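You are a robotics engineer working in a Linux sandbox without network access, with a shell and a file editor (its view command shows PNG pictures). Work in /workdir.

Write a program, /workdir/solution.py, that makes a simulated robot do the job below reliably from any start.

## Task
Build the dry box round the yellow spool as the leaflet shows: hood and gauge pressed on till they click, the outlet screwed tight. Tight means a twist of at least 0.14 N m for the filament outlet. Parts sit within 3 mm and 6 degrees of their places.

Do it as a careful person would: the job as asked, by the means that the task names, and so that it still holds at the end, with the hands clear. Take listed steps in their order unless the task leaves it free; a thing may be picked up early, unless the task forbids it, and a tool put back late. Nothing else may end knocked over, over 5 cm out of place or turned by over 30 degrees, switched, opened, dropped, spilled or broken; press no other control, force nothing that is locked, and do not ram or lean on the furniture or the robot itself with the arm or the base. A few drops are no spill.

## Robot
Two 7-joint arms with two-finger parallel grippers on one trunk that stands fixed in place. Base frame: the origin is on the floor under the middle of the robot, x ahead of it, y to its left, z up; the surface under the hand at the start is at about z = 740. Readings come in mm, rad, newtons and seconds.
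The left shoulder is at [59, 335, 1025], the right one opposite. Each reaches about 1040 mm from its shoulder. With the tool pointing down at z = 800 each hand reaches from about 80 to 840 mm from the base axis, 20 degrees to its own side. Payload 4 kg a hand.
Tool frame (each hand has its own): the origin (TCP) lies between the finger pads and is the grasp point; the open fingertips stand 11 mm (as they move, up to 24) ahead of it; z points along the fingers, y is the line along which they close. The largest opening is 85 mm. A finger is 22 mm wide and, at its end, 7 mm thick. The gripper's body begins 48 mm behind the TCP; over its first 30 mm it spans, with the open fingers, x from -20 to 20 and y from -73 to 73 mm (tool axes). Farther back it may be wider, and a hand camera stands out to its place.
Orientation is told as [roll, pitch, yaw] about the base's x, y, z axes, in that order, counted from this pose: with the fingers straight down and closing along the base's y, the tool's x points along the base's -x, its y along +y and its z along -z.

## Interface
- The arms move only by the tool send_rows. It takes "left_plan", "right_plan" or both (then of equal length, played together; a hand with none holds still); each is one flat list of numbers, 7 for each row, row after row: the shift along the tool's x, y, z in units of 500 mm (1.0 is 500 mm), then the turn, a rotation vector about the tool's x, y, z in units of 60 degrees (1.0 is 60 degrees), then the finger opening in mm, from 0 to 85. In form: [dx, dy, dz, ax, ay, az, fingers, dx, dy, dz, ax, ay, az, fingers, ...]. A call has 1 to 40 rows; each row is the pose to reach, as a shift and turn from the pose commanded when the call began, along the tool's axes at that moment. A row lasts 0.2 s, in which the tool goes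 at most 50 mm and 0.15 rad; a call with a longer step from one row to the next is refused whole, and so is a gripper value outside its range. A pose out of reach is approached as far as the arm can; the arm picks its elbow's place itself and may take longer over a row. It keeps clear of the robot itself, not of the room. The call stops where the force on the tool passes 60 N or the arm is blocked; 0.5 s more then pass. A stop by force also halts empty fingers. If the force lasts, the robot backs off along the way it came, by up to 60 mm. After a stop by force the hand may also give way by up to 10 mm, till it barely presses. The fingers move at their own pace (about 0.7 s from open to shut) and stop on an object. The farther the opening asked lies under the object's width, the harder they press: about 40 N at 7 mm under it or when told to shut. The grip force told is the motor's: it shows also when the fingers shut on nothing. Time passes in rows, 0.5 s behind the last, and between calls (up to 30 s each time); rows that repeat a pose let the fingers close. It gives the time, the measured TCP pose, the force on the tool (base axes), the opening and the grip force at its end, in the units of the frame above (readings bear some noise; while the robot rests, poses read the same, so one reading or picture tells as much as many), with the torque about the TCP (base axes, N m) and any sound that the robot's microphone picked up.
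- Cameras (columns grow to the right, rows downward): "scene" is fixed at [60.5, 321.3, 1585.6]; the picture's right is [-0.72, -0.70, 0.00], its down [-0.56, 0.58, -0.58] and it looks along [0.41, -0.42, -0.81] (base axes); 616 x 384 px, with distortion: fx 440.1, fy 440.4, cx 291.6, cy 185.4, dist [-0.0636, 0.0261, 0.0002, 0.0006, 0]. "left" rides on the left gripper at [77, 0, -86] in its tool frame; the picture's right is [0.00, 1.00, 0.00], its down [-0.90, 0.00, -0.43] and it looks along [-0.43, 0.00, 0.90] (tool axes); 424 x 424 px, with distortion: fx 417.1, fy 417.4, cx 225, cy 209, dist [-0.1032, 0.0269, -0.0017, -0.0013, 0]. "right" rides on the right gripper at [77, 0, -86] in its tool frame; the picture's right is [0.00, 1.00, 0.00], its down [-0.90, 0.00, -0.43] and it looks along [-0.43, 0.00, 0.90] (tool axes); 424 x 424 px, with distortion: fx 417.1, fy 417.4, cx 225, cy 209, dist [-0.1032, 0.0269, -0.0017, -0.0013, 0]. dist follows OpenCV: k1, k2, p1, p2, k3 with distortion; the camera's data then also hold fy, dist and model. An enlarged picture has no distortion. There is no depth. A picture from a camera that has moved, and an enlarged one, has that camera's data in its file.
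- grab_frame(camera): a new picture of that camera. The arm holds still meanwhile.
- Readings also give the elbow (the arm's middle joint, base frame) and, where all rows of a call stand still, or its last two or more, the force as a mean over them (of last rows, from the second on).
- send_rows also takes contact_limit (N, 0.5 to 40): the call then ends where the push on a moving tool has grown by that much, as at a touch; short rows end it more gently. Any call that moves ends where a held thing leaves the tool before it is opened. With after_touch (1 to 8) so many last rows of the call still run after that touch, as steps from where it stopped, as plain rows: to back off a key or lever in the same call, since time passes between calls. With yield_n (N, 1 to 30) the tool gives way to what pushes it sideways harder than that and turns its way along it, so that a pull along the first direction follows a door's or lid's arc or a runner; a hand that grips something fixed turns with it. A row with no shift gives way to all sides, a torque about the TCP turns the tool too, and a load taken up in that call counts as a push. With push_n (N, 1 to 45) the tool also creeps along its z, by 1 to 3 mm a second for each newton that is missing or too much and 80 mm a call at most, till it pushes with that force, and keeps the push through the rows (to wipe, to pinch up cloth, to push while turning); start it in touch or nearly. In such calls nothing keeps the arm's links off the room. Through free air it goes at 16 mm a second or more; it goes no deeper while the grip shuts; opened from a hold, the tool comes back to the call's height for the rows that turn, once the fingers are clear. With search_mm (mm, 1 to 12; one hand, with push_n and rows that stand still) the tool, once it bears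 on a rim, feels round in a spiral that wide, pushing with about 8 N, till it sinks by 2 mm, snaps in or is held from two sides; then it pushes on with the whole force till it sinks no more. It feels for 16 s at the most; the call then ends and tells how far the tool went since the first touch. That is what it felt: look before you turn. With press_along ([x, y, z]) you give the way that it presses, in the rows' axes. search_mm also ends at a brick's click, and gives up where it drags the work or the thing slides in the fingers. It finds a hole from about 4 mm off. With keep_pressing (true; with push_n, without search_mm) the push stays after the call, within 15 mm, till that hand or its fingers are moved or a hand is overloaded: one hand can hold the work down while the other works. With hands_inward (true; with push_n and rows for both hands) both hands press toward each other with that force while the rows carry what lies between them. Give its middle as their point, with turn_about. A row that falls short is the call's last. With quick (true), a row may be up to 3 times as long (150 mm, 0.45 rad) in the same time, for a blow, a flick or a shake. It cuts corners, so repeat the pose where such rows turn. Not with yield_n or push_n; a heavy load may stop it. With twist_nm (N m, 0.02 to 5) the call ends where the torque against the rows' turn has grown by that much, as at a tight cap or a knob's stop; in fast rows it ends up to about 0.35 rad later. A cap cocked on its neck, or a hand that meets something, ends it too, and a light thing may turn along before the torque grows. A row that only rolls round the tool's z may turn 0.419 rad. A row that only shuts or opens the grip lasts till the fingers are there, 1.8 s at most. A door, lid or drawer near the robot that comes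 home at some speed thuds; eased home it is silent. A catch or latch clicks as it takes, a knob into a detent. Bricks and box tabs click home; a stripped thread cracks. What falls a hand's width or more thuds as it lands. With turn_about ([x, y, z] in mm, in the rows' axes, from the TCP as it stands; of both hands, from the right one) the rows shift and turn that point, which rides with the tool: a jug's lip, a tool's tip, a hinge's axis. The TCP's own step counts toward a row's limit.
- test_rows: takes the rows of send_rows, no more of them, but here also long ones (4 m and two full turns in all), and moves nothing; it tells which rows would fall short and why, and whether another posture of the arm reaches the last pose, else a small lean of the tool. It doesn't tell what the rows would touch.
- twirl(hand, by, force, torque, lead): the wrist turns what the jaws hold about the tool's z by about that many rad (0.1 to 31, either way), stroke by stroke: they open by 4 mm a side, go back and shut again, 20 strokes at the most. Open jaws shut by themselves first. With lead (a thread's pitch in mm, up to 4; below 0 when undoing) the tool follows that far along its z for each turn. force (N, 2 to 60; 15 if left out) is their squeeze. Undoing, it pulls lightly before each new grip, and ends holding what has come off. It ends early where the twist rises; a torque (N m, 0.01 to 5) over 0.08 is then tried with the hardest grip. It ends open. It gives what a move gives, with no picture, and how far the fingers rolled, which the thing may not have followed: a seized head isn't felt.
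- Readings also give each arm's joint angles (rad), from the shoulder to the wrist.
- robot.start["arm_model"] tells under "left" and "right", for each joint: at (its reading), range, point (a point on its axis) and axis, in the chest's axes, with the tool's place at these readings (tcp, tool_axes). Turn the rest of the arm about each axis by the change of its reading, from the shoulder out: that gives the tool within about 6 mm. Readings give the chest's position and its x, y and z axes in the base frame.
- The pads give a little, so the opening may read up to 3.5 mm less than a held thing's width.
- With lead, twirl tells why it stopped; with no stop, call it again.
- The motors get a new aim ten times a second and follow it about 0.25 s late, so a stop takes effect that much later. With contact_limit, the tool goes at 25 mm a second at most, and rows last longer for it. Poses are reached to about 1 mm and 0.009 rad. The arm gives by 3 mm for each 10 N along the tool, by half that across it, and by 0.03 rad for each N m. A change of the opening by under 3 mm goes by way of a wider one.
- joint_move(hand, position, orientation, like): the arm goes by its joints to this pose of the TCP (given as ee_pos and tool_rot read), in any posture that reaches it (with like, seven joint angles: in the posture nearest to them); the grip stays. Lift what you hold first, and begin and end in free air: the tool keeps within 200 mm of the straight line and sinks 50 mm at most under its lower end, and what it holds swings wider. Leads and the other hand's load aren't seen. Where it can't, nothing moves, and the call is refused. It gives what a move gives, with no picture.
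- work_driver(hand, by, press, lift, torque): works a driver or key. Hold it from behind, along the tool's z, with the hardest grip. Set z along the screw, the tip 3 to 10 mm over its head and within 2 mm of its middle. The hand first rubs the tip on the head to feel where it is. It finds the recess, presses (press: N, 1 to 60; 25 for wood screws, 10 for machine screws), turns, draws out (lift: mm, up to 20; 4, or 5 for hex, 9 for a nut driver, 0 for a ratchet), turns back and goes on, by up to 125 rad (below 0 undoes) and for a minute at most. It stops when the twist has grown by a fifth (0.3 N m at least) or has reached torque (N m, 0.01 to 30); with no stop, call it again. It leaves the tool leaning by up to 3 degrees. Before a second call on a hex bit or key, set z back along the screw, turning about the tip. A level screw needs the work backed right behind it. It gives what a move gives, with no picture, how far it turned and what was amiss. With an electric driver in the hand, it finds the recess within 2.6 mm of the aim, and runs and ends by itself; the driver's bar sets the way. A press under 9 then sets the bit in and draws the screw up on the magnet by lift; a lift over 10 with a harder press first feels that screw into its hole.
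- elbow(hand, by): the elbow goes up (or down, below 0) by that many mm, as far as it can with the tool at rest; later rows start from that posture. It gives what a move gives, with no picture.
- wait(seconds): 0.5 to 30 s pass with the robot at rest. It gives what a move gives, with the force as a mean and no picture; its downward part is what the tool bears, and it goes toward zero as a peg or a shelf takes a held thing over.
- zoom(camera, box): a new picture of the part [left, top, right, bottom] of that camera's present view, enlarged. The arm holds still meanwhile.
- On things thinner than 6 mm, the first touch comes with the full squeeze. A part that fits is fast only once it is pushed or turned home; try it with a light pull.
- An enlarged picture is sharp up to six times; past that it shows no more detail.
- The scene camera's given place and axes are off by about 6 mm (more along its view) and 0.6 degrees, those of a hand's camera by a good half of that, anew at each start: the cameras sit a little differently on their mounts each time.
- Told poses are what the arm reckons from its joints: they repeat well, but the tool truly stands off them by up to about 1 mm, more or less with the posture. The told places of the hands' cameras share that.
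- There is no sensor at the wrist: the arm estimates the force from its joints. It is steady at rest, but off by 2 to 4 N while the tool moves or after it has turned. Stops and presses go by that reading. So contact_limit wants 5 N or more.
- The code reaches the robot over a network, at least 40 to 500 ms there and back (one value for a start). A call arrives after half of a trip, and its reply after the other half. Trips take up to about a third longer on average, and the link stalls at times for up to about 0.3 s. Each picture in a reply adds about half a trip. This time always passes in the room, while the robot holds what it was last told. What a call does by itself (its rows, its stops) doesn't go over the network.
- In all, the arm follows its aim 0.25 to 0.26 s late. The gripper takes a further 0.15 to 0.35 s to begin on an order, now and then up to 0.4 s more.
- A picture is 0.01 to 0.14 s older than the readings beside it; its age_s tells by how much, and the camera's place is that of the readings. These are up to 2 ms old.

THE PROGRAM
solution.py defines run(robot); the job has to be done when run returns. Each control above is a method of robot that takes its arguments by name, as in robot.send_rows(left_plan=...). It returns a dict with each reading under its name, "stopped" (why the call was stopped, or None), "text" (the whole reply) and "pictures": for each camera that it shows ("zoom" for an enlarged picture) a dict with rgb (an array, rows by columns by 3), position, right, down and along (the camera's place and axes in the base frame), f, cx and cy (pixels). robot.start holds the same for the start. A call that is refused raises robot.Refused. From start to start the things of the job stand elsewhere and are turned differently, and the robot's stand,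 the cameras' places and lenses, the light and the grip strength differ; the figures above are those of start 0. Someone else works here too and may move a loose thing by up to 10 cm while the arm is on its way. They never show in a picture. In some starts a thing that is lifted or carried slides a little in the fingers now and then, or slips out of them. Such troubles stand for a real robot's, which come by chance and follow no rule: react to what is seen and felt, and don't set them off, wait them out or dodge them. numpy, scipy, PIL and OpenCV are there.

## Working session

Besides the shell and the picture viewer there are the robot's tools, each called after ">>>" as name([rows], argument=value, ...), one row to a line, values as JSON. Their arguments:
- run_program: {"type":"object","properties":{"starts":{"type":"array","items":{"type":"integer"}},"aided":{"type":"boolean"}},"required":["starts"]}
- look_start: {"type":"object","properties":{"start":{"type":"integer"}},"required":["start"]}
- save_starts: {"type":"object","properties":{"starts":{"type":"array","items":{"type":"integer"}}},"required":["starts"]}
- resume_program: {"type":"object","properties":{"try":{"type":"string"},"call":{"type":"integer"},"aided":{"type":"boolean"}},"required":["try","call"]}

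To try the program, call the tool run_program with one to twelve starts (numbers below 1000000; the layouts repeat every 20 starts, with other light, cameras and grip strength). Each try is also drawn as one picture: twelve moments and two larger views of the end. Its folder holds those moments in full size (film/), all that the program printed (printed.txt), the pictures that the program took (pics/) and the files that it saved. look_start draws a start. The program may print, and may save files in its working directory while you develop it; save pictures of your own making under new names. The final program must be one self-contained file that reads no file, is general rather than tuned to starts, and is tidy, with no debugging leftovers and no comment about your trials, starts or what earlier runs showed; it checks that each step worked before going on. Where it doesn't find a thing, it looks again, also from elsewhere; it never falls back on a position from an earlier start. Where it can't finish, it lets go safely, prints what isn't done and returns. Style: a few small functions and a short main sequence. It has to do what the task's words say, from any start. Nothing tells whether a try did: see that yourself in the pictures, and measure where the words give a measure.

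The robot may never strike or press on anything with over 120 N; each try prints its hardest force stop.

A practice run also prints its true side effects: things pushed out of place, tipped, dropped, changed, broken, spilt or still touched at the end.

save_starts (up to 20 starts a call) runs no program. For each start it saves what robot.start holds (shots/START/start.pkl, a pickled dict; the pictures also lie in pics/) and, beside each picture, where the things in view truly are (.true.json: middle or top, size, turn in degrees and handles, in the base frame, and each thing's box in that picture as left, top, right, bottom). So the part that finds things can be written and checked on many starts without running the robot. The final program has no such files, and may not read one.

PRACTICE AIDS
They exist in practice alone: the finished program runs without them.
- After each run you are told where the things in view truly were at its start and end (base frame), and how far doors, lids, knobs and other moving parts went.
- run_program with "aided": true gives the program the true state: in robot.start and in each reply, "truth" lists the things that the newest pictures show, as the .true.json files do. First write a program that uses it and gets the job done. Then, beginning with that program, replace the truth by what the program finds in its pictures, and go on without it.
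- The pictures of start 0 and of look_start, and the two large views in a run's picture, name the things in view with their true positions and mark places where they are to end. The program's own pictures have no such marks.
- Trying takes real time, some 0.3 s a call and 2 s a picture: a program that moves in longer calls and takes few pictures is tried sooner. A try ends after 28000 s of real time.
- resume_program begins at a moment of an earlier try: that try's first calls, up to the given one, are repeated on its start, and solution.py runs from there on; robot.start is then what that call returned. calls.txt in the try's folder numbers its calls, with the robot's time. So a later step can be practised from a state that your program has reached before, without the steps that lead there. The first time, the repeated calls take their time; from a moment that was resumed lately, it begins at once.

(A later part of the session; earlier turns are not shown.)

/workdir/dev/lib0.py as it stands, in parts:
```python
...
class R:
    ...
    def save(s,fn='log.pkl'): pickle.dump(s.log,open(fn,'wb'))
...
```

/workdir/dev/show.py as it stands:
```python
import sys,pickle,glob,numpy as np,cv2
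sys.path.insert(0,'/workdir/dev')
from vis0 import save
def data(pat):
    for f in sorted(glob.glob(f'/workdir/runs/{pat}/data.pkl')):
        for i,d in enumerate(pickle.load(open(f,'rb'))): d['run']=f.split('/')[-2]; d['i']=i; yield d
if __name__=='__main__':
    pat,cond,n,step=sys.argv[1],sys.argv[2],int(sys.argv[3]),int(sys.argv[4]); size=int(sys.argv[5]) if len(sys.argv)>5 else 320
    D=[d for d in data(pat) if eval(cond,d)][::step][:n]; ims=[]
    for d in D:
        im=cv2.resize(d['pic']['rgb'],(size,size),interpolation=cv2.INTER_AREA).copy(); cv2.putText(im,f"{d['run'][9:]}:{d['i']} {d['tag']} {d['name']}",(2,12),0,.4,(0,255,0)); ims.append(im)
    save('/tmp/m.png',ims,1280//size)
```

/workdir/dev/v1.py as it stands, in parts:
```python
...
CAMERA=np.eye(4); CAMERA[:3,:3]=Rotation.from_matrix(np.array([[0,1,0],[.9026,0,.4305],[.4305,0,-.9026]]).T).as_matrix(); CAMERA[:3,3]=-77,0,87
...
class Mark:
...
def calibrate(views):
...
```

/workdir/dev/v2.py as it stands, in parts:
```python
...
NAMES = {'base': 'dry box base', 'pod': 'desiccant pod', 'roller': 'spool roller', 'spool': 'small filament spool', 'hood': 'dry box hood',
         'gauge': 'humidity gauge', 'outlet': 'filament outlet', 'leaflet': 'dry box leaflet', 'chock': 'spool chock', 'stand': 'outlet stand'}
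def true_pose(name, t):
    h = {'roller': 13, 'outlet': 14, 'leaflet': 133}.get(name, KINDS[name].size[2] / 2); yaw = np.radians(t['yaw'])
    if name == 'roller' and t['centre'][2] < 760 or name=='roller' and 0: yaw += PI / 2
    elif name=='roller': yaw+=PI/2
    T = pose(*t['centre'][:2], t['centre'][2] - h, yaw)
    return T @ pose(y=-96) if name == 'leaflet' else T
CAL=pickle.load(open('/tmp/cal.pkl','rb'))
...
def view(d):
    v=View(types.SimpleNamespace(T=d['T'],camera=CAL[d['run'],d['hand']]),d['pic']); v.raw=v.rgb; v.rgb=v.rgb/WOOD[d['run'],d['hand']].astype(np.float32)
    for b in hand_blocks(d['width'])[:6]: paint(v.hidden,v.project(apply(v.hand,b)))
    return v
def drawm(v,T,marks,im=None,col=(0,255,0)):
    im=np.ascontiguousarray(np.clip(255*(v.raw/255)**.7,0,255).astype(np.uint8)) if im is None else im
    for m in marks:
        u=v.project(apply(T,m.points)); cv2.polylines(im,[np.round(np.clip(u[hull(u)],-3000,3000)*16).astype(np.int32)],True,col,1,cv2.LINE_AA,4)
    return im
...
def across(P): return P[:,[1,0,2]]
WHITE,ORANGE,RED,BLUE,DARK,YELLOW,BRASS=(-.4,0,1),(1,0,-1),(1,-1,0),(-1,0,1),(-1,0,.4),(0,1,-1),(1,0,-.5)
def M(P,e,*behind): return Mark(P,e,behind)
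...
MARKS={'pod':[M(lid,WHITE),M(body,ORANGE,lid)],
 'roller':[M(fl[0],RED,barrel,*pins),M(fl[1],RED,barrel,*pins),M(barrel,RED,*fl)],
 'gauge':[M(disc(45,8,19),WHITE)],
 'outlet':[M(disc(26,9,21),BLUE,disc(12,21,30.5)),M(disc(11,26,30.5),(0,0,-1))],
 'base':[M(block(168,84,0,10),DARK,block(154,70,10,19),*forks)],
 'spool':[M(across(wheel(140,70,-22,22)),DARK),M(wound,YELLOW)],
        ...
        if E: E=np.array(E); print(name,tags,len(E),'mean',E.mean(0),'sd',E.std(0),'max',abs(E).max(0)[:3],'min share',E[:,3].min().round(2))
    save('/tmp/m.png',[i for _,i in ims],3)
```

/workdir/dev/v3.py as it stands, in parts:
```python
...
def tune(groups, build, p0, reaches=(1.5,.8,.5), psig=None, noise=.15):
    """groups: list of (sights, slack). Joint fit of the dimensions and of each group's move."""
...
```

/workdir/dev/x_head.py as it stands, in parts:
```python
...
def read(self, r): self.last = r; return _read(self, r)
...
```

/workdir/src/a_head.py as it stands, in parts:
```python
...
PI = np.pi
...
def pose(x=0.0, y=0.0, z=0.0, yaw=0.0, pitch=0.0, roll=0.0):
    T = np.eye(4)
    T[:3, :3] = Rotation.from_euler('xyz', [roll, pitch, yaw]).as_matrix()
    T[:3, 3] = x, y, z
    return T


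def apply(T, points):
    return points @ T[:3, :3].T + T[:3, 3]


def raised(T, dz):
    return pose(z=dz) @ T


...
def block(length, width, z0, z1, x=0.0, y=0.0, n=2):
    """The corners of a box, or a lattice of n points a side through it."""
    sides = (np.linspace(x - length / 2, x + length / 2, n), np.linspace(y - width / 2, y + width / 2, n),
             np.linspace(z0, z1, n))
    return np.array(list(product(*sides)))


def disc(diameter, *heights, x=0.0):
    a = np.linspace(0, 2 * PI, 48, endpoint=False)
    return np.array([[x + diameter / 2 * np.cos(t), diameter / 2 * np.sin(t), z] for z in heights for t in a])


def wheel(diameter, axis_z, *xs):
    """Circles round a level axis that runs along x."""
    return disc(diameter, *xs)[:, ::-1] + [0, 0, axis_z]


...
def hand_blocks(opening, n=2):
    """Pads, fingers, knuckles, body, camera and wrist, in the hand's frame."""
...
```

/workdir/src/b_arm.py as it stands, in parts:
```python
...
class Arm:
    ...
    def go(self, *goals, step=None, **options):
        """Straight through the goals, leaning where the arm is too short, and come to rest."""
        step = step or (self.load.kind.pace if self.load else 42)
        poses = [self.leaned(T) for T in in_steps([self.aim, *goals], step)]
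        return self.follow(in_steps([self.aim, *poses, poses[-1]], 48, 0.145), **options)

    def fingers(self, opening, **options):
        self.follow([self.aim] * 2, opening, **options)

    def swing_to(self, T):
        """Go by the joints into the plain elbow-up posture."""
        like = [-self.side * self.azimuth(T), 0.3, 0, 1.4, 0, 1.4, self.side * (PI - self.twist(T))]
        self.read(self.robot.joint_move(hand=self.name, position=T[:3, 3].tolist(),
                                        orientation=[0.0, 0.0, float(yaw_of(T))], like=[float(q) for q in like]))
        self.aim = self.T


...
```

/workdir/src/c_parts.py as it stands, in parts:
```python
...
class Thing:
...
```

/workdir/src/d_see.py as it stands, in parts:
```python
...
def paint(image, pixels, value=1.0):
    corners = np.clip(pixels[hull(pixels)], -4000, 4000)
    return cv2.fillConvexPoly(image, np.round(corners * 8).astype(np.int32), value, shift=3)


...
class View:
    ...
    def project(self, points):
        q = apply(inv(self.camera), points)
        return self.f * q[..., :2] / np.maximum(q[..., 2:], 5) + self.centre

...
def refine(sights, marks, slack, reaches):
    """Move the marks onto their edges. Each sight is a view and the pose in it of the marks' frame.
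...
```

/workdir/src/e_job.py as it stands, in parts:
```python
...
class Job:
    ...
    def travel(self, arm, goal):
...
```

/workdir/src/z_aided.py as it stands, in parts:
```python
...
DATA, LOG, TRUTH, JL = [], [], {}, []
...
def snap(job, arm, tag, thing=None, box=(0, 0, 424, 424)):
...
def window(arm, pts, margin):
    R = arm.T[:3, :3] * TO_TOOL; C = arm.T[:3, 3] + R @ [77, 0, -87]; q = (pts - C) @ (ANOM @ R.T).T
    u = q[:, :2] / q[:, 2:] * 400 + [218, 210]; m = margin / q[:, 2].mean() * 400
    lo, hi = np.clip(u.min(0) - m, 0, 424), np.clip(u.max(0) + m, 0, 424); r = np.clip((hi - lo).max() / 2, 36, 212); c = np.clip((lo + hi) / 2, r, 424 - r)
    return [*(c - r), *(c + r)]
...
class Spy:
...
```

```bash
cd /workdir; cat > dev/v4.py <<'E'
exec(open('/workdir/dev/v2.py').read().split("\nif __name__")[0])
FING={k:[view(d) for d in D if (d['run'],d['hand'])==k and d['tag']=='fingers'] for k in CAL if k[0]!='024_start0'}
OBS=[]
for d in D:
    if d['tag'] in('survey','far','near') and not d['load'] and d['run']!='024_start0':
        for t in d['truth']:
            for name in ('gauge','pod','roller'):
                if t['name']==NAMES[name] and t['centre'][2]<755:
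                    v=view(d); T=true_pose(name,t); u=v.project(T[:3,3])
                    if (u<30).any() or (u>394).any(): continue
                    m,share,_=refine([(v,T)],MARKS[name],[5,5,.01,1e-4,1e-4,.1 if name=='roller' else 1e-4],(4,2,1,.5))
                    if share>.45: c=apply(T@m,np.array([0,0,15.])); OBS.append((d['tag'],(d['run'],d['hand']),v.hand,apply(inv(v.camera),c),apply(T,np.array([0,0,15.]))))
def score(C):
    E={}
    for tag,k,H,q,c in OBS:
        cam=H@C[k]; r=cam[:3,:3]@q; p=cam[:3,3]+r*(c[2]-cam[2,3])/r[2]; E.setdefault(tag,[]).append(((p-c)@H[:3,:3])[:2])
    return ' '.join(f'{t} {np.mean(e,0)} {np.std(e,0)}' for t,e in E.items())
def pads(hw=10.93,hw2=10.93,r=4.82,th=6.6,yin=42.6,edge=(-1,0,.3)):
    a=np.linspace(0,PI/2,7); prof=[(s*(hw-r+r*np.cos(t)),-11+r-r*np.sin(t)) for s in(-1,1) for t in a]+[(-hw2,22),(hw2,22)]
    kn=[block(24,12,1,34,0,s*54.5) for s in(-1,1)]+[block(40,32,22,50,0,s*57) for s in(-1,1)]
    return [Mark(apply(inv(CAMERA),np.array([[x,s*y,z] for x,z in prof for y in (yin,yin+th)])),edge,[apply(inv(CAMERA),k) for k in kn]) for s in(-1,1)]
C0=dict(CAL); INIT={}
for k,vs in FING.items():
    for v in vs: v.hidden[:]=0; v.camera=v.hand@CAMERA
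    INIT[k]=calibrate(vs)[0]
for kw,rs in (({},.004),({},.008),({},.02),({},.002),(dict(hw=11,hw2=11),.008),(dict(hw=10.85,hw2=10.85),.008),(dict(edge=(-1,0,.6)),.008)):
    C={}; R=[]
    for k,vs in FING.items():
        S=pose(*INIT[k][:3,3]); m=refine([(v,v.camera@S) for v in vs],pads(**kw),[4,4,4,rs,rs,rs],(2,1,.5,.4,.4))[0]; C[k]=CAMERA@inv(S@m); R.append(Rotation.from_matrix(m[:3,:3]).as_rotvec()*1e3)
    print(kw,rs,np.mean(R,0),np.std(R,0),score(C))
    if not kw and rs==.008: pickle.dump({**C,**{('024_start0',h):C['025_start0',h] for h in('left','right')}},open('/tmp/cal.pkl','wb'))
E
python dev/v1.py >/dev/null; python dev/v4.py
```

```text
{} 0.004 [ 1.1   0.39 -0.71] [2.74 3.61 3.45] survey [ 0.55 -0.17] [1.04 0.86] far [ 0.15 -0.05] [0.7  0.55] near [ 0.35 -0.02] [0.58 0.44]
{} 0.008 [ 1.47  0.47 -0.74] [3.63 3.99 3.48] survey [ 0.73 -0.19] [0.94 0.85] far [ 0.23 -0.1 ] [0.71 0.53] near [ 0.35 -0.04] [0.59 0.44]
{} 0.02 [ 1.59  0.48 -0.74] [3.97 4.1  3.5 ] survey [ 0.79 -0.2 ] [0.96 0.86] far [ 0.26 -0.11] [0.74 0.53] near [ 0.34 -0.04] [0.59 0.43]
{} 0.002 [ 0.39  0.2  -0.63] [1.16 2.38 3.32] survey [ 0.21 -0.12] [1.61 1.09] far [-0.01  0.12] [0.94 0.72] near [0.34 0.04] [0.61 0.5 ]
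{'hw': 11, 'hw2': 11} 0.008 [-3.54  0.49 -0.73] [3.52 3.95 3.46] survey [-2.04 -0.19] [1.15 0.85] far [-1.31 -0.09] [0.66 0.55] near [-0.19 -0.04] [0.59 0.44]
{'hw': 10.85, 'hw2': 10.85} 0.008 [ 7.29  0.37 -0.69] [3.76 3.98 3.49] survey [ 4.01 -0.15] [1.48 1.  ] far [ 2.02 -0.06] [1.16 0.62] near [ 0.97 -0.03] [0.78 0.43]
{'edge': (-1, 0, 0.6)} 0.008 [ 1.17  0.55 -0.85] [3.43 3.96 3.48] survey [ 0.52 -0.21] [1.12 0.86] far [ 0.13 -0.11] [0.75 0.55] near [ 0.33 -0.04] [0.58 0.44]
```

```bash
cd /workdir; python - <<'E'
s=open('dev/v4.py').read()
s=s.replace("hw=10.93,hw2=10.93","hw=10.948,hw2=10.948")
s=s[:s.index("for kw,rs in")]+"for kw,rs in (({},.006),):"+s[s.index("\n    C={}; R=[]"):].replace("rs==.008","rs==.006")
open('dev/v4.py','w').write(s)
E
python dev/v4.py
cat > dev/v5.py <<'E'
exec(open('/workdir/dev/v3.py').read().split("\nif __name__")[0])
def groups(name,yaw):
    G=[]; prev=None
    for d in D:
        if d['run']=='024_start0': continue
        if d['name']==name and d['tag'] in('near','far') and not d['load']:
            ts=[t for t in d['truth'] if t['name']==NAMES[name] and norm(np.subtract(t['centre'],d['guess'][:3,3])[:2])<10 and t['centre'][2]<742+KINDS[name].size[2]/2+KINDS[name].rest]
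            if ts and d['tag']=='near': G.append(([(view(d),true_pose(name,ts[0]))],[3,3,.5,1e-3,1e-3,yaw]))
        if d['name']==name and d['tag']=='held' and prev['tag']=='near' and not prev['load'] and abs(d['width']-KINDS[name].width)<2:
            v=view(d); v.hidden[:]=0
            for b in hand_blocks(d['width'])[:6]:
                if b[:,2].min()>0 or b[:,0].max()==11: paint(v.hidden,v.project(apply(v.hand,b)))
            G.append(([(v,v.hand@d['grip'])],[1.5,.3,.7,.005,.01,.005]))
        prev=d
    return G
B={'pod':(lambda p:[M(disc(p[0],p[1],18),WHITE),M(disc(p[2],0,p[1]),ORANGE,disc(p[0],p[1],18))],[44,16,43.4],1e-4),
 'gauge':(lambda p:[M(np.r_[disc(p[0],p[1],p[2]),disc(p[3],19)],WHITE)],[45,8,18,44],1e-4),
 'outlet':(lambda p:[M(disc(p[0],p[1],p[2]),BLUE,disc(12,21,30.5)),M(np.r_[disc(p[3],p[4]),disc(p[5],p[2])],(0,0,-1))],[26,9,21,11,30.5,11],1e-4),
 'roller':(lambda p:[*[M(wheel(p[0],13,s*p[1],s*p[2]),RED,wheel(p[3]+1,13,-24,24),*pins) for s in(-1,1)],M(wheel(p[3],13,-24,24),RED,*fl)],[26,23.5,25,20],.1),
 'spool':(lambda p:[*[M(across(wheel(p[0],70,s*p[2],s*p[1])),DARK,across(wheel(146,70,-p[1]+.7,p[1]-.7))) for s in(-1,1)],M(across(wheel(p[3],70,-p[2],p[2])),YELLOW)],[140,22,19.5,124],.1),
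 'hood':(lambda p:[M(disc(p[0],175.5,178,x=p[1]),WHITE),M(disc(p[2],175.5,p[3],x=p[4]),BRASS),M(np.r_[block(p[5],p[6],175.5,198,p[7]),block(p[5]-3,p[6]-3,198,p[8],p[7])],(-.5,-.5,0))],[49,-50,22,179,54.4,36,16,4,200],.1)}
ims=[]
for name in sys.argv[1].split(','):
    b,p0,yaw=B[name]; G=groups(name,yaw); print(name,len(G)); p,ms=tune(G,b,p0)
    held=[i for i,g in enumerate(G) if g[1][0]==1.5]; print('  held moves',np.mean([ms[i][:3,3] for i in held],0),np.std([ms[i][:3,3] for i in held],0))
    i=held[1]; v,T=G[i][0][0]; im=drawm(v,T@ms[i],b(p)); im[v.hidden>0]//=2; ims.append(im)
save('/tmp/m.png',ims,3)
E
python dev/v5.py pod,gauge,outlet,roller,spool,hood
```

```text
{} 0.006 [ 0.17  0.45 -0.73] [3.3  3.88 3.48] survey [-0.53 -0.18] [0.95 0.76] far [-0.25 -0.11] [0.6 0.6] near [ 0.2  -0.04] [0.56 0.4 ]
pod 28
p [43.76 16.25 43.06] 
sd [0.05 0.15 0.07] med r mm 0.05158312142462552
moves mean [-0.33  0.12 -0.1  -0.03 -0.35  0.03] sd [ 0.72  0.35  0.46  0.65 10.8   0.12]
  held moves [-0.69  0.01 -0.17] [0.79 0.04 0.59]
gauge 12
p [45.1   8.54 18.58 44.39] 
sd [0.09 0.25 0.17 0.28] med r mm 0.029783232493884572
moves mean [-0.01 -0.03 -0.08 -0.2   0.47  0.03] sd [0.44 0.38 0.3  0.49 1.64 0.09]
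  held moves [-0.08 -0.04 -0.23] [0.52 0.05 0.23]
outlet 8
p [26.07  8.87 19.8   9.95 29.82 10.4 ] 
sd [0.14 0.78 0.69 0.1  0.65 0.19] med r mm 0.042721713730005745
moves mean [-0.06  0.08 -0.06 -0.07 -0.13 -0.01] sd [0.48 0.17 0.17 0.95 1.09 0.04]
  held moves [ 0.21  0.01 -0.18] [0.38 0.15 0.14]
roller 37
p [25.76 24.31 25.   19.67] 
sd [0.06 0.05 0.03 0.05] med r mm 0.037814867292063466
moves mean [-0.13 -0.02 -0.05  0.07 -0.02  2.07] sd [0.56 0.3  0.23 0.13 1.43 3.65]
  held moves [-0.4  -0.03 -0.13] [0.47 0.04 0.27]
spool 14
p [140.15  22.33  19.81 124.04] 
sd [1.92 0.14 0.04 0.22] med r mm 0.09553162956829546
moves mean [-0.36  0.08 -0.02  0.53 -1.13 -0.15] sd [0.79 0.39 0.21 1.4  1.6  6.16]
  held moves [-0.72 -0.04 -0.02] [0.55 0.09 0.26]
hood 15
p [ 48.8  -49.98  21.51 178.79  54.59  34.96  15.76   4.54 199.39] 
sd [0.05 0.48 0.12 0.17 0.51 0.07 0.04 0.49 0.18] med r mm 0.09080499360027865
moves mean [ 0.08 -0.15  0.05  0.03 -0.11  0.02] sd [0.54 0.21 0.23 0.21 2.13 3.38]
  held moves [ 0.03 -0.02  0.16] [0.72 0.03 0.2 ]
```

View /tmp/m.png

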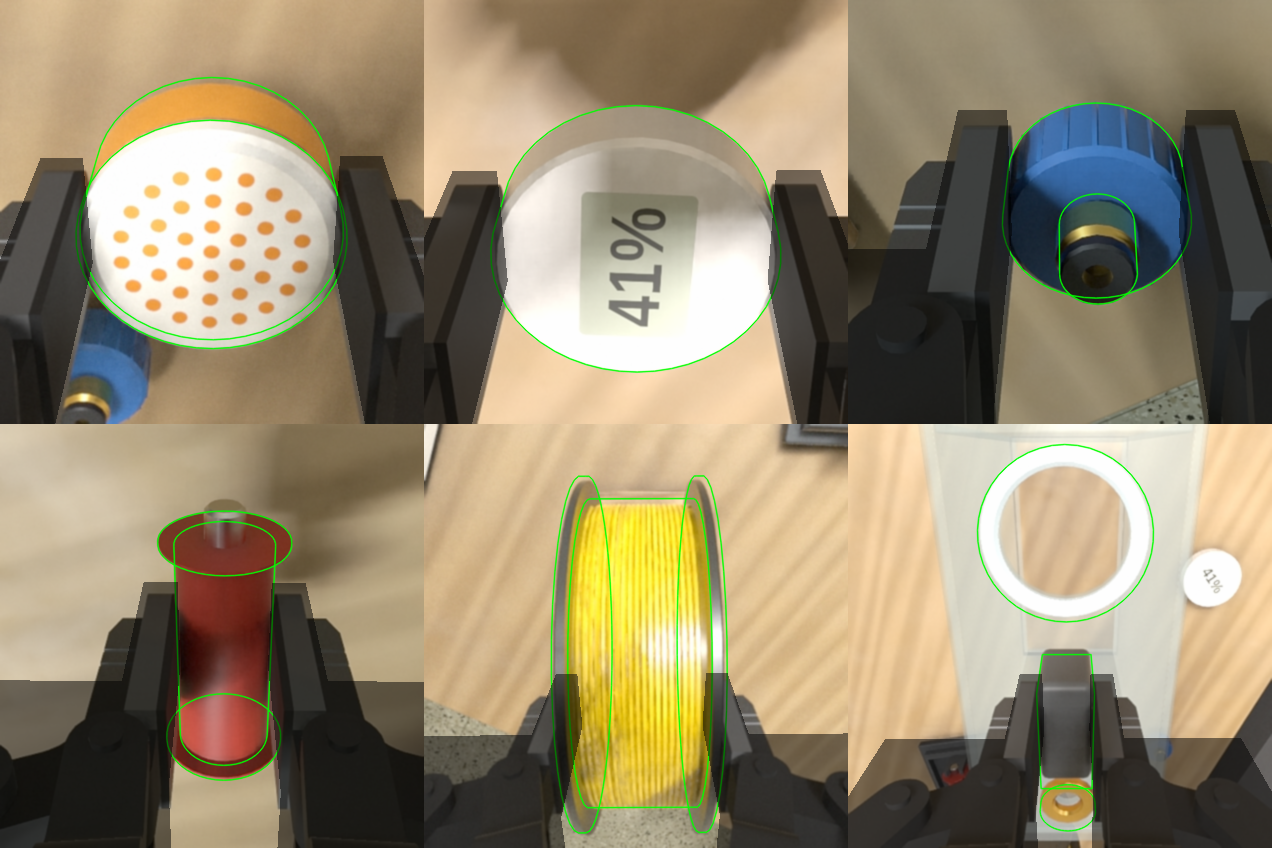

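```bash
cd /workdir; python - <<'E'
s=open('dev/v5.py').read()
s=s.replace("M(disc(p[2],0,p[1]),ORANGE,disc(p[0],p[1],18))],[44,16,43.4]","M(disc(p[2],p[3],p[1]),ORANGE,disc(p[0],p[1],18))],[44,16,43.4,2]")
open('dev/v5.py','w').write(s)
E
python dev/v5.py pod
cat > dev/v6.py <<'E'
exec(open('/workdir/dev/v2.py').read().split("\nif __name__")[0])
R={'pod':[('lid',disc(38,18),[]),('orange',disc(38,5,14),[disc(48,16,18)])],'gauge':[('face',disc(38,19),[]),('gside',disc(40,11,17),[disc(48,18,19)])],
'roller':[('red',wheel(15,13,-20,20),[])],'outlet':[('blue',disc(21,11,20),[disc(15,20,31)])],'base':[('base',block(155,72,5,8),[])],
'spool':[('yellow',across(wheel(115,70,-10,10)),[across(wheel(143,70,s*19,s*23)) for s in(-1,1)]),('flange',across(wheel(130,70,-22)),[wound])],
'hood':[('ring',disc(47,178,x=-50),[disc(42,178,x=-50)]),('brass',disc(19,179,x=54.5),[disc(13,179,x=54.5)]),('handle',block(28,10,182,197,4),[]),('wall',block(150,70,10,170),[handle,disc(52,176,x=-50),disc(26,176,x=54)])],
'stand':[('wood',block(90,90,0,0),[block(44,44,0,14)]),('stand',block(32,32,14,14),[disc(14,14)]),('hole',disc(5,14),[])]}
S={}
for d in D:
    if d['tag'] not in('survey','far','near') or d['load']: continue
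    v=None
    for t in d['truth']:
        for name in R:
            if t['name']!=NAMES[name] or t['centre'][2]>742+KINDS[name].size[2]/2+KINDS[name].rest or name=='base' and d['i']>16: continue
            v=v or view(d); T=true_pose(name,t)
            for lab,P,ex in R[name]:
                m=paint(np.zeros((424,424),np.float32),v.project(apply(T,P)))
                for e in ex: paint(m,v.project(apply(T,e)),0)
                m=(m>0)&(v.hidden==0)
                if m.sum()>(10 if lab=='hole' else 25):
                    c=np.log(v.rgb[m]+.03); S.setdefault(lab,[]).append(np.median(np.c_[c[:,2]-c[:,0],c[:,0]-c[:,1],c[:,1]],0))
for k,s in S.items():
    p=np.percentile(s,[2,10,50,90,98],axis=0); print(f'{k:7}',len(s),'blue',p[:,0],'red',p[:,1],'lum',p[:,2])
print(np.array(list(WOOD.values()))[::4])
E
python dev/v6.py
```

```text
pod 28
p [43.73 14.97 43.62  2.05] 
sd [0.04 0.12 0.06 0.09] med r mm 0.030949800000232855
moves mean [-0.25  0.12 -0.12 -0.04 -0.14  0.03] sd [0.56 0.36 0.47 0.8  1.69 0.15]
  held moves [-0.56 -0.   -0.3 ] [0.5  0.03 0.54]
base    81 blue [0.47 0.49 0.51 0.54 0.55] red [-0.23 -0.22 -0.2  -0.19 -0.18] lum [-0.94 -0.84 -0.62 -0.27 -0.18]
red     149 blue [-1.12 -1.05 -0.89 -0.72 -0.56] red [0.74 0.83 0.97 1.08 1.13] lum [-1.15 -1.03 -0.84 -0.65 -0.56]
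flange  86 blue [-0.36 -0.22 -0.07  0.13  0.26] red [-0.12 -0.07  0.02  0.05  0.09] lum [-1.49 -1.44 -0.96 -0.46 -0.3 ]
wood    66 blue [-0.19 -0.14 -0.02  0.11  0.13] red [-0.04 -0.03  0.    0.05  0.06] lum [-0.48 -0.3   0.    0.16  0.23]
stand   52 blue [-0.2  -0.15  0.    0.19  0.32] red [-0.15 -0.1   0.    0.05  0.08] lum [-0.38 -0.06  0.21  0.38  0.46]
hole    43 blue [-0.59 -0.47 -0.26  0.03  0.15] red [-0.02  0.02  0.11  0.19  0.26] lum [-1.75 -1.58 -1.05 -0.65 -0.5 ]
lid     77 blue [0.3  0.33 0.42 0.49 0.51] red [-0.21 -0.19 -0.16 -0.1  -0.09] lum [0.3  0.31 0.49 0.63 0.71]
ring    53 blue [0.49 0.51 0.56 0.58 0.6 ] red [-0.27 -0.26 -0.24 -0.21 -0.2 ] lum [0.2  0.24 0.36 0.43 0.47]
brass   48 blue [-0.91 -0.84 -0.49  0.45  0.47] red [-0.2  -0.18  0.06  0.13  0.14] lum [-0.47 -0.4   0.03  0.45  0.53]
handle  49 blue [0.32 0.38 0.49 0.53 0.54] red [-0.21 -0.21 -0.19 -0.15 -0.12] lum [-1.19 -0.91 -0.47 -0.13  0.01]
wall    80 blue [0.16 0.19 0.29 0.42 0.44] red [-0.21 -0.2  -0.16 -0.11 -0.1 ] lum [-0.28 -0.2  -0.08  0.09  0.19]
face    91 blue [0.41 0.42 0.48 0.53 0.56] red [-0.22 -0.21 -0.19 -0.16 -0.14] lum [0.31 0.38 0.5  0.63 0.74]
blue    106 blue [0.68 1.11 1.4  1.6  1.7 ] red [-0.85 -0.8  -0.63 -0.47 -0.28] lum [-1.09 -0.67 -0.3  -0.04  0.05]
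yellow  46 blue [-1.57 -1.52 -1.34 -1.17 -1.04] red [-0.08  0.01  0.03  0.07  0.09] lum [-0.78 -0.46 -0.03  0.22  0.27]
gside   8 blue [0.06 0.09 0.18 0.33 0.41] red [-0.14 -0.12 -0.07 -0.05 -0.03] lum [-0.38 -0.36 -0.23  0.02  0.16]
orange  12 blue [-0.95 -0.89 -0.68 -0.08  0.03] red [0.05 0.08 0.29 0.32 0.36] lum [-1.02 -0.93 -0.76 -0.46 -0.26]
[[211. 173. 125.]
 [211. 173. 125.]
 [125. 113.  86.]
 [159. 125.  86.]
 [214. 183. 133.]
 [203. 168. 124.]
 [169. 137.  93.]
 [137. 113.  83.]
 [156. 127.  91.]]
```

```bash
cd /workdir; cat > dev/x4.py <<'E'
def run(robot):
    robot = Spy(robot); job = Job(robot); L, R = job.arms
    R.go(raised(R.aim, 40), opening=85) if 0 else None
    R.swing_to(pose(400, -260, 1120, -0.2)); R.fingers(85)
    for b in ((0, 264, 160, 424), (264, 264, 424, 424)): snap(job, R, 'fingers', None, b)
    truth = snap(job, R, 'survey')
    job.things = []
    L.parking = L.T
    for name, (x, y) in TARGETS:
        th = Thing(name); th.T = pose(x, y, 740)
        for yaw in YAWS[name]:
            job.travel(R, pose(x, y, 1040, yaw) @ pose(x=-30)); snap(job, R, 'fallen', th)
            snap(job, R, 'fallen', th, window(R, apply(th.T, block(45, 45, 0, 45)), 10))
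    pickle.dump(DATA, open('data.pkl', 'wb')); print([(t['name'], t['centre'], t['yaw'], t['tilt']) for t in DATA[-1]['truth'] if 'tilt' in t])
E
cat src/a_head.py src/b_arm.py src/c_parts.py src/e_job.py src/z_aided.py dev/x4.py > solution.py; cat >> solution.py <<'E'
TARGETS = [('pod', (423, -168)), ('outlet', (519, -195))]; YAWS = {'pod': (-0.2, -1.3, -2.4, -3.5, -4.6), 'outlet': (-4.6, -1.0)}
E
tail -1 runs/026_start12/calls.txt; tail -1 runs/026_start11/calls.txt
```

```text
47 81.1 s send_rows
194 349.0 s send_rows
```

>>> resume_program(try="026_start12", call=47, aided=true)

```text
start 12: the program ran to its end; ended at 125 s after 26 calls; force stops 0; side effects: none; picture: runs/031_start12/film.png
truly, at the start (base frame, mm): dry box base middle [571.0, -3.0, 760.0], turned -6.0 degrees; spool roller middle [374.0, -5.0, 753.0], turned -63.0 degrees; spool roller middle [385.0, 132.0, 753.0], turned -63.0 degrees; desiccant pod middle [386.0, -188.0, 749.0], turned 145.0 degrees; small filament spool middle [596.0, 201.0, 817.0], turned -20.0 degrees; dry box hood middle [585.0, -231.0, 840.0], turned -156.0 degrees; humidity gauge middle [361.0, -299.0, 749.0], turned -4.0 degrees; filament outlet middle [530.0, -90.0, 754.0], turned 154.0 degrees; outlet stand middle [375.0, -80.0, 747.0], turned -90.0 degrees; spool chock middle [596.0, 201.0, 753.0], turned -20.0 degrees
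truly, at the end (base frame, mm): dry box base middle [571.0, -3.0, 760.0], turned -6.0 degrees; spool roller middle [374.0, -5.0, 753.0], turned -63.0 degrees; spool roller middle [385.0, 132.0, 753.0], turned -63.0 degrees; desiccant pod middle [423.0, -168.0, 762.0], turned -139.0 degrees; small filament spool middle [596.0, 201.0, 817.0], turned -20.0 degrees; dry box hood middle [585.0, -231.0, 840.0], turned -156.0 degrees; humidity gauge middle [361.0, -299.0, 749.0], turned -4.0 degrees; filament outlet middle [519.0, -195.0, 753.0], turned 43.0 degrees; outlet stand middle [375.0, -80.0, 747.0], turned -90.0 degrees; dry box leaflet middle [820.0, 5.0, 873.0], turned -93.0 degrees; red plug middle [375.0, -474.0, 746.0], turned 90.0 degrees; red motor lead middle [499.0, -500.0, 743.0]
[('dry box base', [571.0, -3.0, 760.0], -6.0, 0), ('spool roller', [374.0, -5.0, 753.0], -63.0, 90), ('spool roller', [385.0, 132.0, 753.0], -63.0, 90), ('desiccant pod', [423.0, -168.0, 762.0], -139.0, 90), ('small filament spool', [596.0, 201.0, 817.0], -20.0, 90), ('dry box hood', [585.0, -231.0, 840.0], -156.0, 0), ('humidity gauge', [361.0, -299.0, 749.0], -4.0, 0), ('filament outlet', [519.0, -195.0, 753.0], 43.0, 90), ('outlet stand', [375.0, -80.0, 747.0], -90.0, 0), ('dry box leaflet', [820.0, 5.0, 873.0], -93.0, 0)]
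```

```bash
cd /workdir/src; wc -l *.py; cat a_head.py b_arm.py
```

```text
   96 a_head.py
  120 b_arm.py
   87 c_parts.py
   96 d_see.py
  304 e_job.py
  112 z_aided.py
  815 total
"""Build the filament dry box: pod, rollers, spool, hood, gauge and outlet, in the leaflet's order.

Lengths are in mm, angles in rad. A pose is a 4 x 4 matrix. A thing's frame has its origin in the
middle of its underside and z up. A hand's frame has its origin at the TCP, z up along the wrist,
y along the closing line, and the camera on its -x side.
"""
from dataclasses import dataclass, field
from itertools import product

import cv2
import numpy as np
from numpy.linalg import inv, norm
from scipy.ndimage import map_coordinates
from scipy.optimize import least_squares
from scipy.spatial.transform import Rotation

PI = np.pi
TABLE = 740.0
TO_TOOL = np.array([-1.0, 1.0, -1.0])  # hand axes to the robot's tool axes


class Trouble(Exception):
    """A step did not go as it should."""


# ---------------------------------------------------------------- geometry

def pose(x=0.0, y=0.0, z=0.0, yaw=0.0, pitch=0.0, roll=0.0):
    T = np.eye(4)
    T[:3, :3] = Rotation.from_euler('xyz', [roll, pitch, yaw]).as_matrix()
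    T[:3, 3] = x, y, z
    return T


def apply(T, points):
    return points @ T[:3, :3].T + T[:3, 3]


def raised(T, dz):
    return pose(z=dz) @ T


def wrap(angle):
    return (angle + PI) % (2 * PI) - PI


def lean_of(T):
    """The rotation vector that tips the vertical onto the pose's z axis."""
    axis = np.cross([0, 0, 1], T[:3, 2])
    return axis * np.arctan2(norm(axis), T[2, 2]) / max(norm(axis), 1e-9)


def yaw_of(T):
    R = Rotation.from_rotvec(-lean_of(T)).as_matrix() @ T[:3, :3]
    return np.arctan2(R[1, 0], R[0, 0])


def turned(T, rotvec, pivot):
    M = np.eye(4)
    M[:3, :3] = Rotation.from_rotvec(rotvec).as_matrix()
    M[:3, 3] = pivot - M[:3, :3] @ pivot
    return M @ T


def block(length, width, z0, z1, x=0.0, y=0.0, n=2):
    """The corners of a box, or a lattice of n points a side through it."""
    sides = (np.linspace(x - length / 2, x + length / 2, n), np.linspace(y - width / 2, y + width / 2, n),
             np.linspace(z0, z1, n))
    return np.array(list(product(*sides)))


def disc(diameter, *heights, x=0.0):
    a = np.linspace(0, 2 * PI, 48, endpoint=False)
    return np.array([[x + diameter / 2 * np.cos(t), diameter / 2 * np.sin(t), z] for z in heights for t in a])


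def wheel(diameter, axis_z, *xs):
    """Circles round a level axis that runs along x."""
    return disc(diameter, *xs)[:, ::-1] + [0, 0, axis_z]


def tip_length(opening):
    """How far the fingertips stand below the TCP."""
    return 57.15 * np.sqrt(1 - (opening / 114.3 - 0.085) ** 2) - 31.9


def hand_blocks(opening, n=2):
    """Pads, fingers, knuckles, body, camera and wrist, in the hand's frame."""
    tip, half = -tip_length(opening), opening / 2
    fingers = [b for s in (-1, 1) for b in (block(22, 7, tip, tip + 38, 0, s * (half + 3.5), n),
                                            block(24, 8, tip + 12, tip + 45, 0, s * (half + 11), n),
                                            block(40, 32, tip + 42, 50, 0, s * (half + 15), n))]
    return fingers + [block(42, 124 + opening / 4, 48, 95, n=n), block(42, 44, 62, 110, -80, n=n),
                      disc(90, *np.linspace(80, 320, n)), block(50, 90, 150, 205, -66, n=n)]


# ---------------------------------------------------------------- the arms

class Arm:
    """One arm: its readings, its reach and its basic moves."""
    UPPER, FORE, WRIST, REACH = 420.8, 314.3, 310.0, 718.0

    def __init__(self, robot, name):
        self.robot, self.name = robot, name
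        self.side = 1 if name == 'left' else -1
        self.shoulder = np.array([60.0, 330.0 * self.side, 1025.0])
        self.parking = pose(300, 480 * self.side, 1100, 1.6 * self.side)
        self.mount = np.zeros(6)  # how the camera sits off its nominal place
        self.load, self.grip = None, np.eye(4)  # what is held, and its pose in the hand
        self.heard = []
        self.read(robot.start)
        self.aim, self.opening = self.T, 85.0

    def read(self, reply):
        roll, pitch, yaw = reply[f'{self.name}_tool_rot']
        self.T = pose(*reply[f'{self.name}_ee_pos'], yaw, pitch, roll)
        self.lift_force = reply.get(f'{self.name}_mean force', reply[f'{self.name}_contact_force'])[2]
        self.width = reply[f'{self.name}_gripper_width']
        self.joints = reply[f'{self.name}_joint angles']
        self.heard += [s for line in reply['text'].splitlines() if line.startswith('heard:')
                       for s in line[6:].strip().split(', ')]
        return reply

    def azimuth(self, T):
        return np.arctan2(*(T[:3, 3] - self.shoulder)[1::-1])

    def twist(self, T):
        """The hand's yaw against the arm's plane; the last joint stops near 0 and 2 pi."""
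        return (yaw_of(T) - self.azimuth(T)) % (2 * PI)

    def stretch(self, T):
        return norm(T[:3, 3] + self.WRIST * T[:3, 2] - self.shoulder)

    def reaches(self, T):
        v, d = T[:3, 3] + self.WRIST * T[:3, 2] - self.shoulder, self.stretch(T)
        if d > self.REACH:
            return False
        rise = np.arcsin(v[2] / d) - np.arccos(np.clip((self.FORE ** 2 + d * d - self.UPPER ** 2) / (2 * self.FORE * d), -1, 1))
        forearm = np.r_[v[:2] / norm(v[:2]) * np.cos(rise), np.sin(rise)]
        return -forearm @ T[:3, 2] > np.cos(1.97)

    def leaned(self, T):
        """The pose, leaned about the foot of the load as far as it takes to be in reach."""
        a, pivot = self.azimuth(T), (T @ self.grip)[:3, 3]
        for angle in np.arange(0, 0.7, 0.005):
            L = turned(T, angle * np.array([np.sin(a), -np.cos(a), 0]), pivot)
            if self.reaches(L):
                break
        return L

    def sweep(self, goal, bow):
        """Poses from here to the goal, bowed aside, turning the way round that the wrist allows."""
        now = PI - self.side * self.joints[6]
        now += wrap(self.twist(self.aim) - now)
        turn, a, b = self.twist(goal) - now, self.aim[:3, 3], goal[:3, 3]
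        if abs(wrap(turn)) < 0.15:
            turn = wrap(turn)
        poses = []
        for t in np.linspace(0, 1, int(max((norm((b - a)[:2]) + norm(bow)) / 20, abs(turn) / 0.12)) + 2):
            p = a + (b - a) * t + 4 * t * (1 - t) * bow
            T = pose(*p, self.azimuth(pose(*p)) + now + turn * t)
            poses.append(turned(T, lean_of(self.aim) * (1 - t) + lean_of(goal) * t, p))
        return np.array(poses)

    def follow(self, poses, opening=None, pressing=False, **options):
        """Play the poses as rows. Tells why the robot stopped, if it did."""
        self.opening = self.opening if opening is None else opening
        for i in range(0, len(poses), 40):
            rows = []
            for T in poses[i:i + 40]:
                D = inv(self.aim) @ T
                turn = Rotation.from_matrix(D[:3, :3]).as_rotvec()
                rows += [*(D[:3, 3] * TO_TOOL / 500), *(turn * TO_TOOL / (PI / 3)), self.opening]
            reply = self.read(self.robot.send_rows(**{f'{self.name}_plan': [float(v) for v in rows]}, **options))
            if reply['stopped']:
                self.aim = self.T
                if 'contact_limit' not in options:
                    raise Trouble(reply['stopped'].split(';')[0])
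                return reply['stopped']
            self.aim = T
        if not pressing:  # in free air the measured pose keeps the reckoned aim from drifting
            self.aim = between(self.aim, self.T, 0.5)
        return None

    def go(self, *goals, step=None, **options):
        """Straight through the goals, leaning where the arm is too short, and come to rest."""
        step = step or (self.load.kind.pace if self.load else 42)
        poses = [self.leaned(T) for T in in_steps([self.aim, *goals], step)]
        return self.follow(in_steps([self.aim, *poses, poses[-1]], 48, 0.145), **options)

    def fingers(self, opening, **options):
        self.follow([self.aim] * 2, opening, **options)

    def swing_to(self, T):
        """Go by the joints into the plain elbow-up posture."""
        like = [-self.side * self.azimuth(T), 0.3, 0, 1.4, 0, 1.4, self.side * (PI - self.twist(T))]
        self.read(self.robot.joint_move(hand=self.name, position=T[:3, 3].tolist(),
                                        orientation=[0.0, 0.0, float(yaw_of(T))], like=[float(q) for q in like]))
        self.aim = self.T


def between(A, B, t):
    M = turned(A, Rotation.from_matrix(B[:3, :3] @ A[:3, :3].T).as_rotvec() * t, A[:3, 3])
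    M[:3, 3] += (B - A)[:3, 3] * t
    return M


def in_steps(poses, step, turn=0.13):
    """The poses after the first, with more put in wherever the way between two is too long."""
    out = []
    for A, B in zip(poses, poses[1:]):
        n = int(max(norm((B - A)[:3, 3]) / step, Rotation.from_matrix(B[:3, :3] @ A[:3, :3].T).magnitude() / turn)) + 1
        out += [between(A, B, k / n) for k in range(1, n + 1)]
    return out
```

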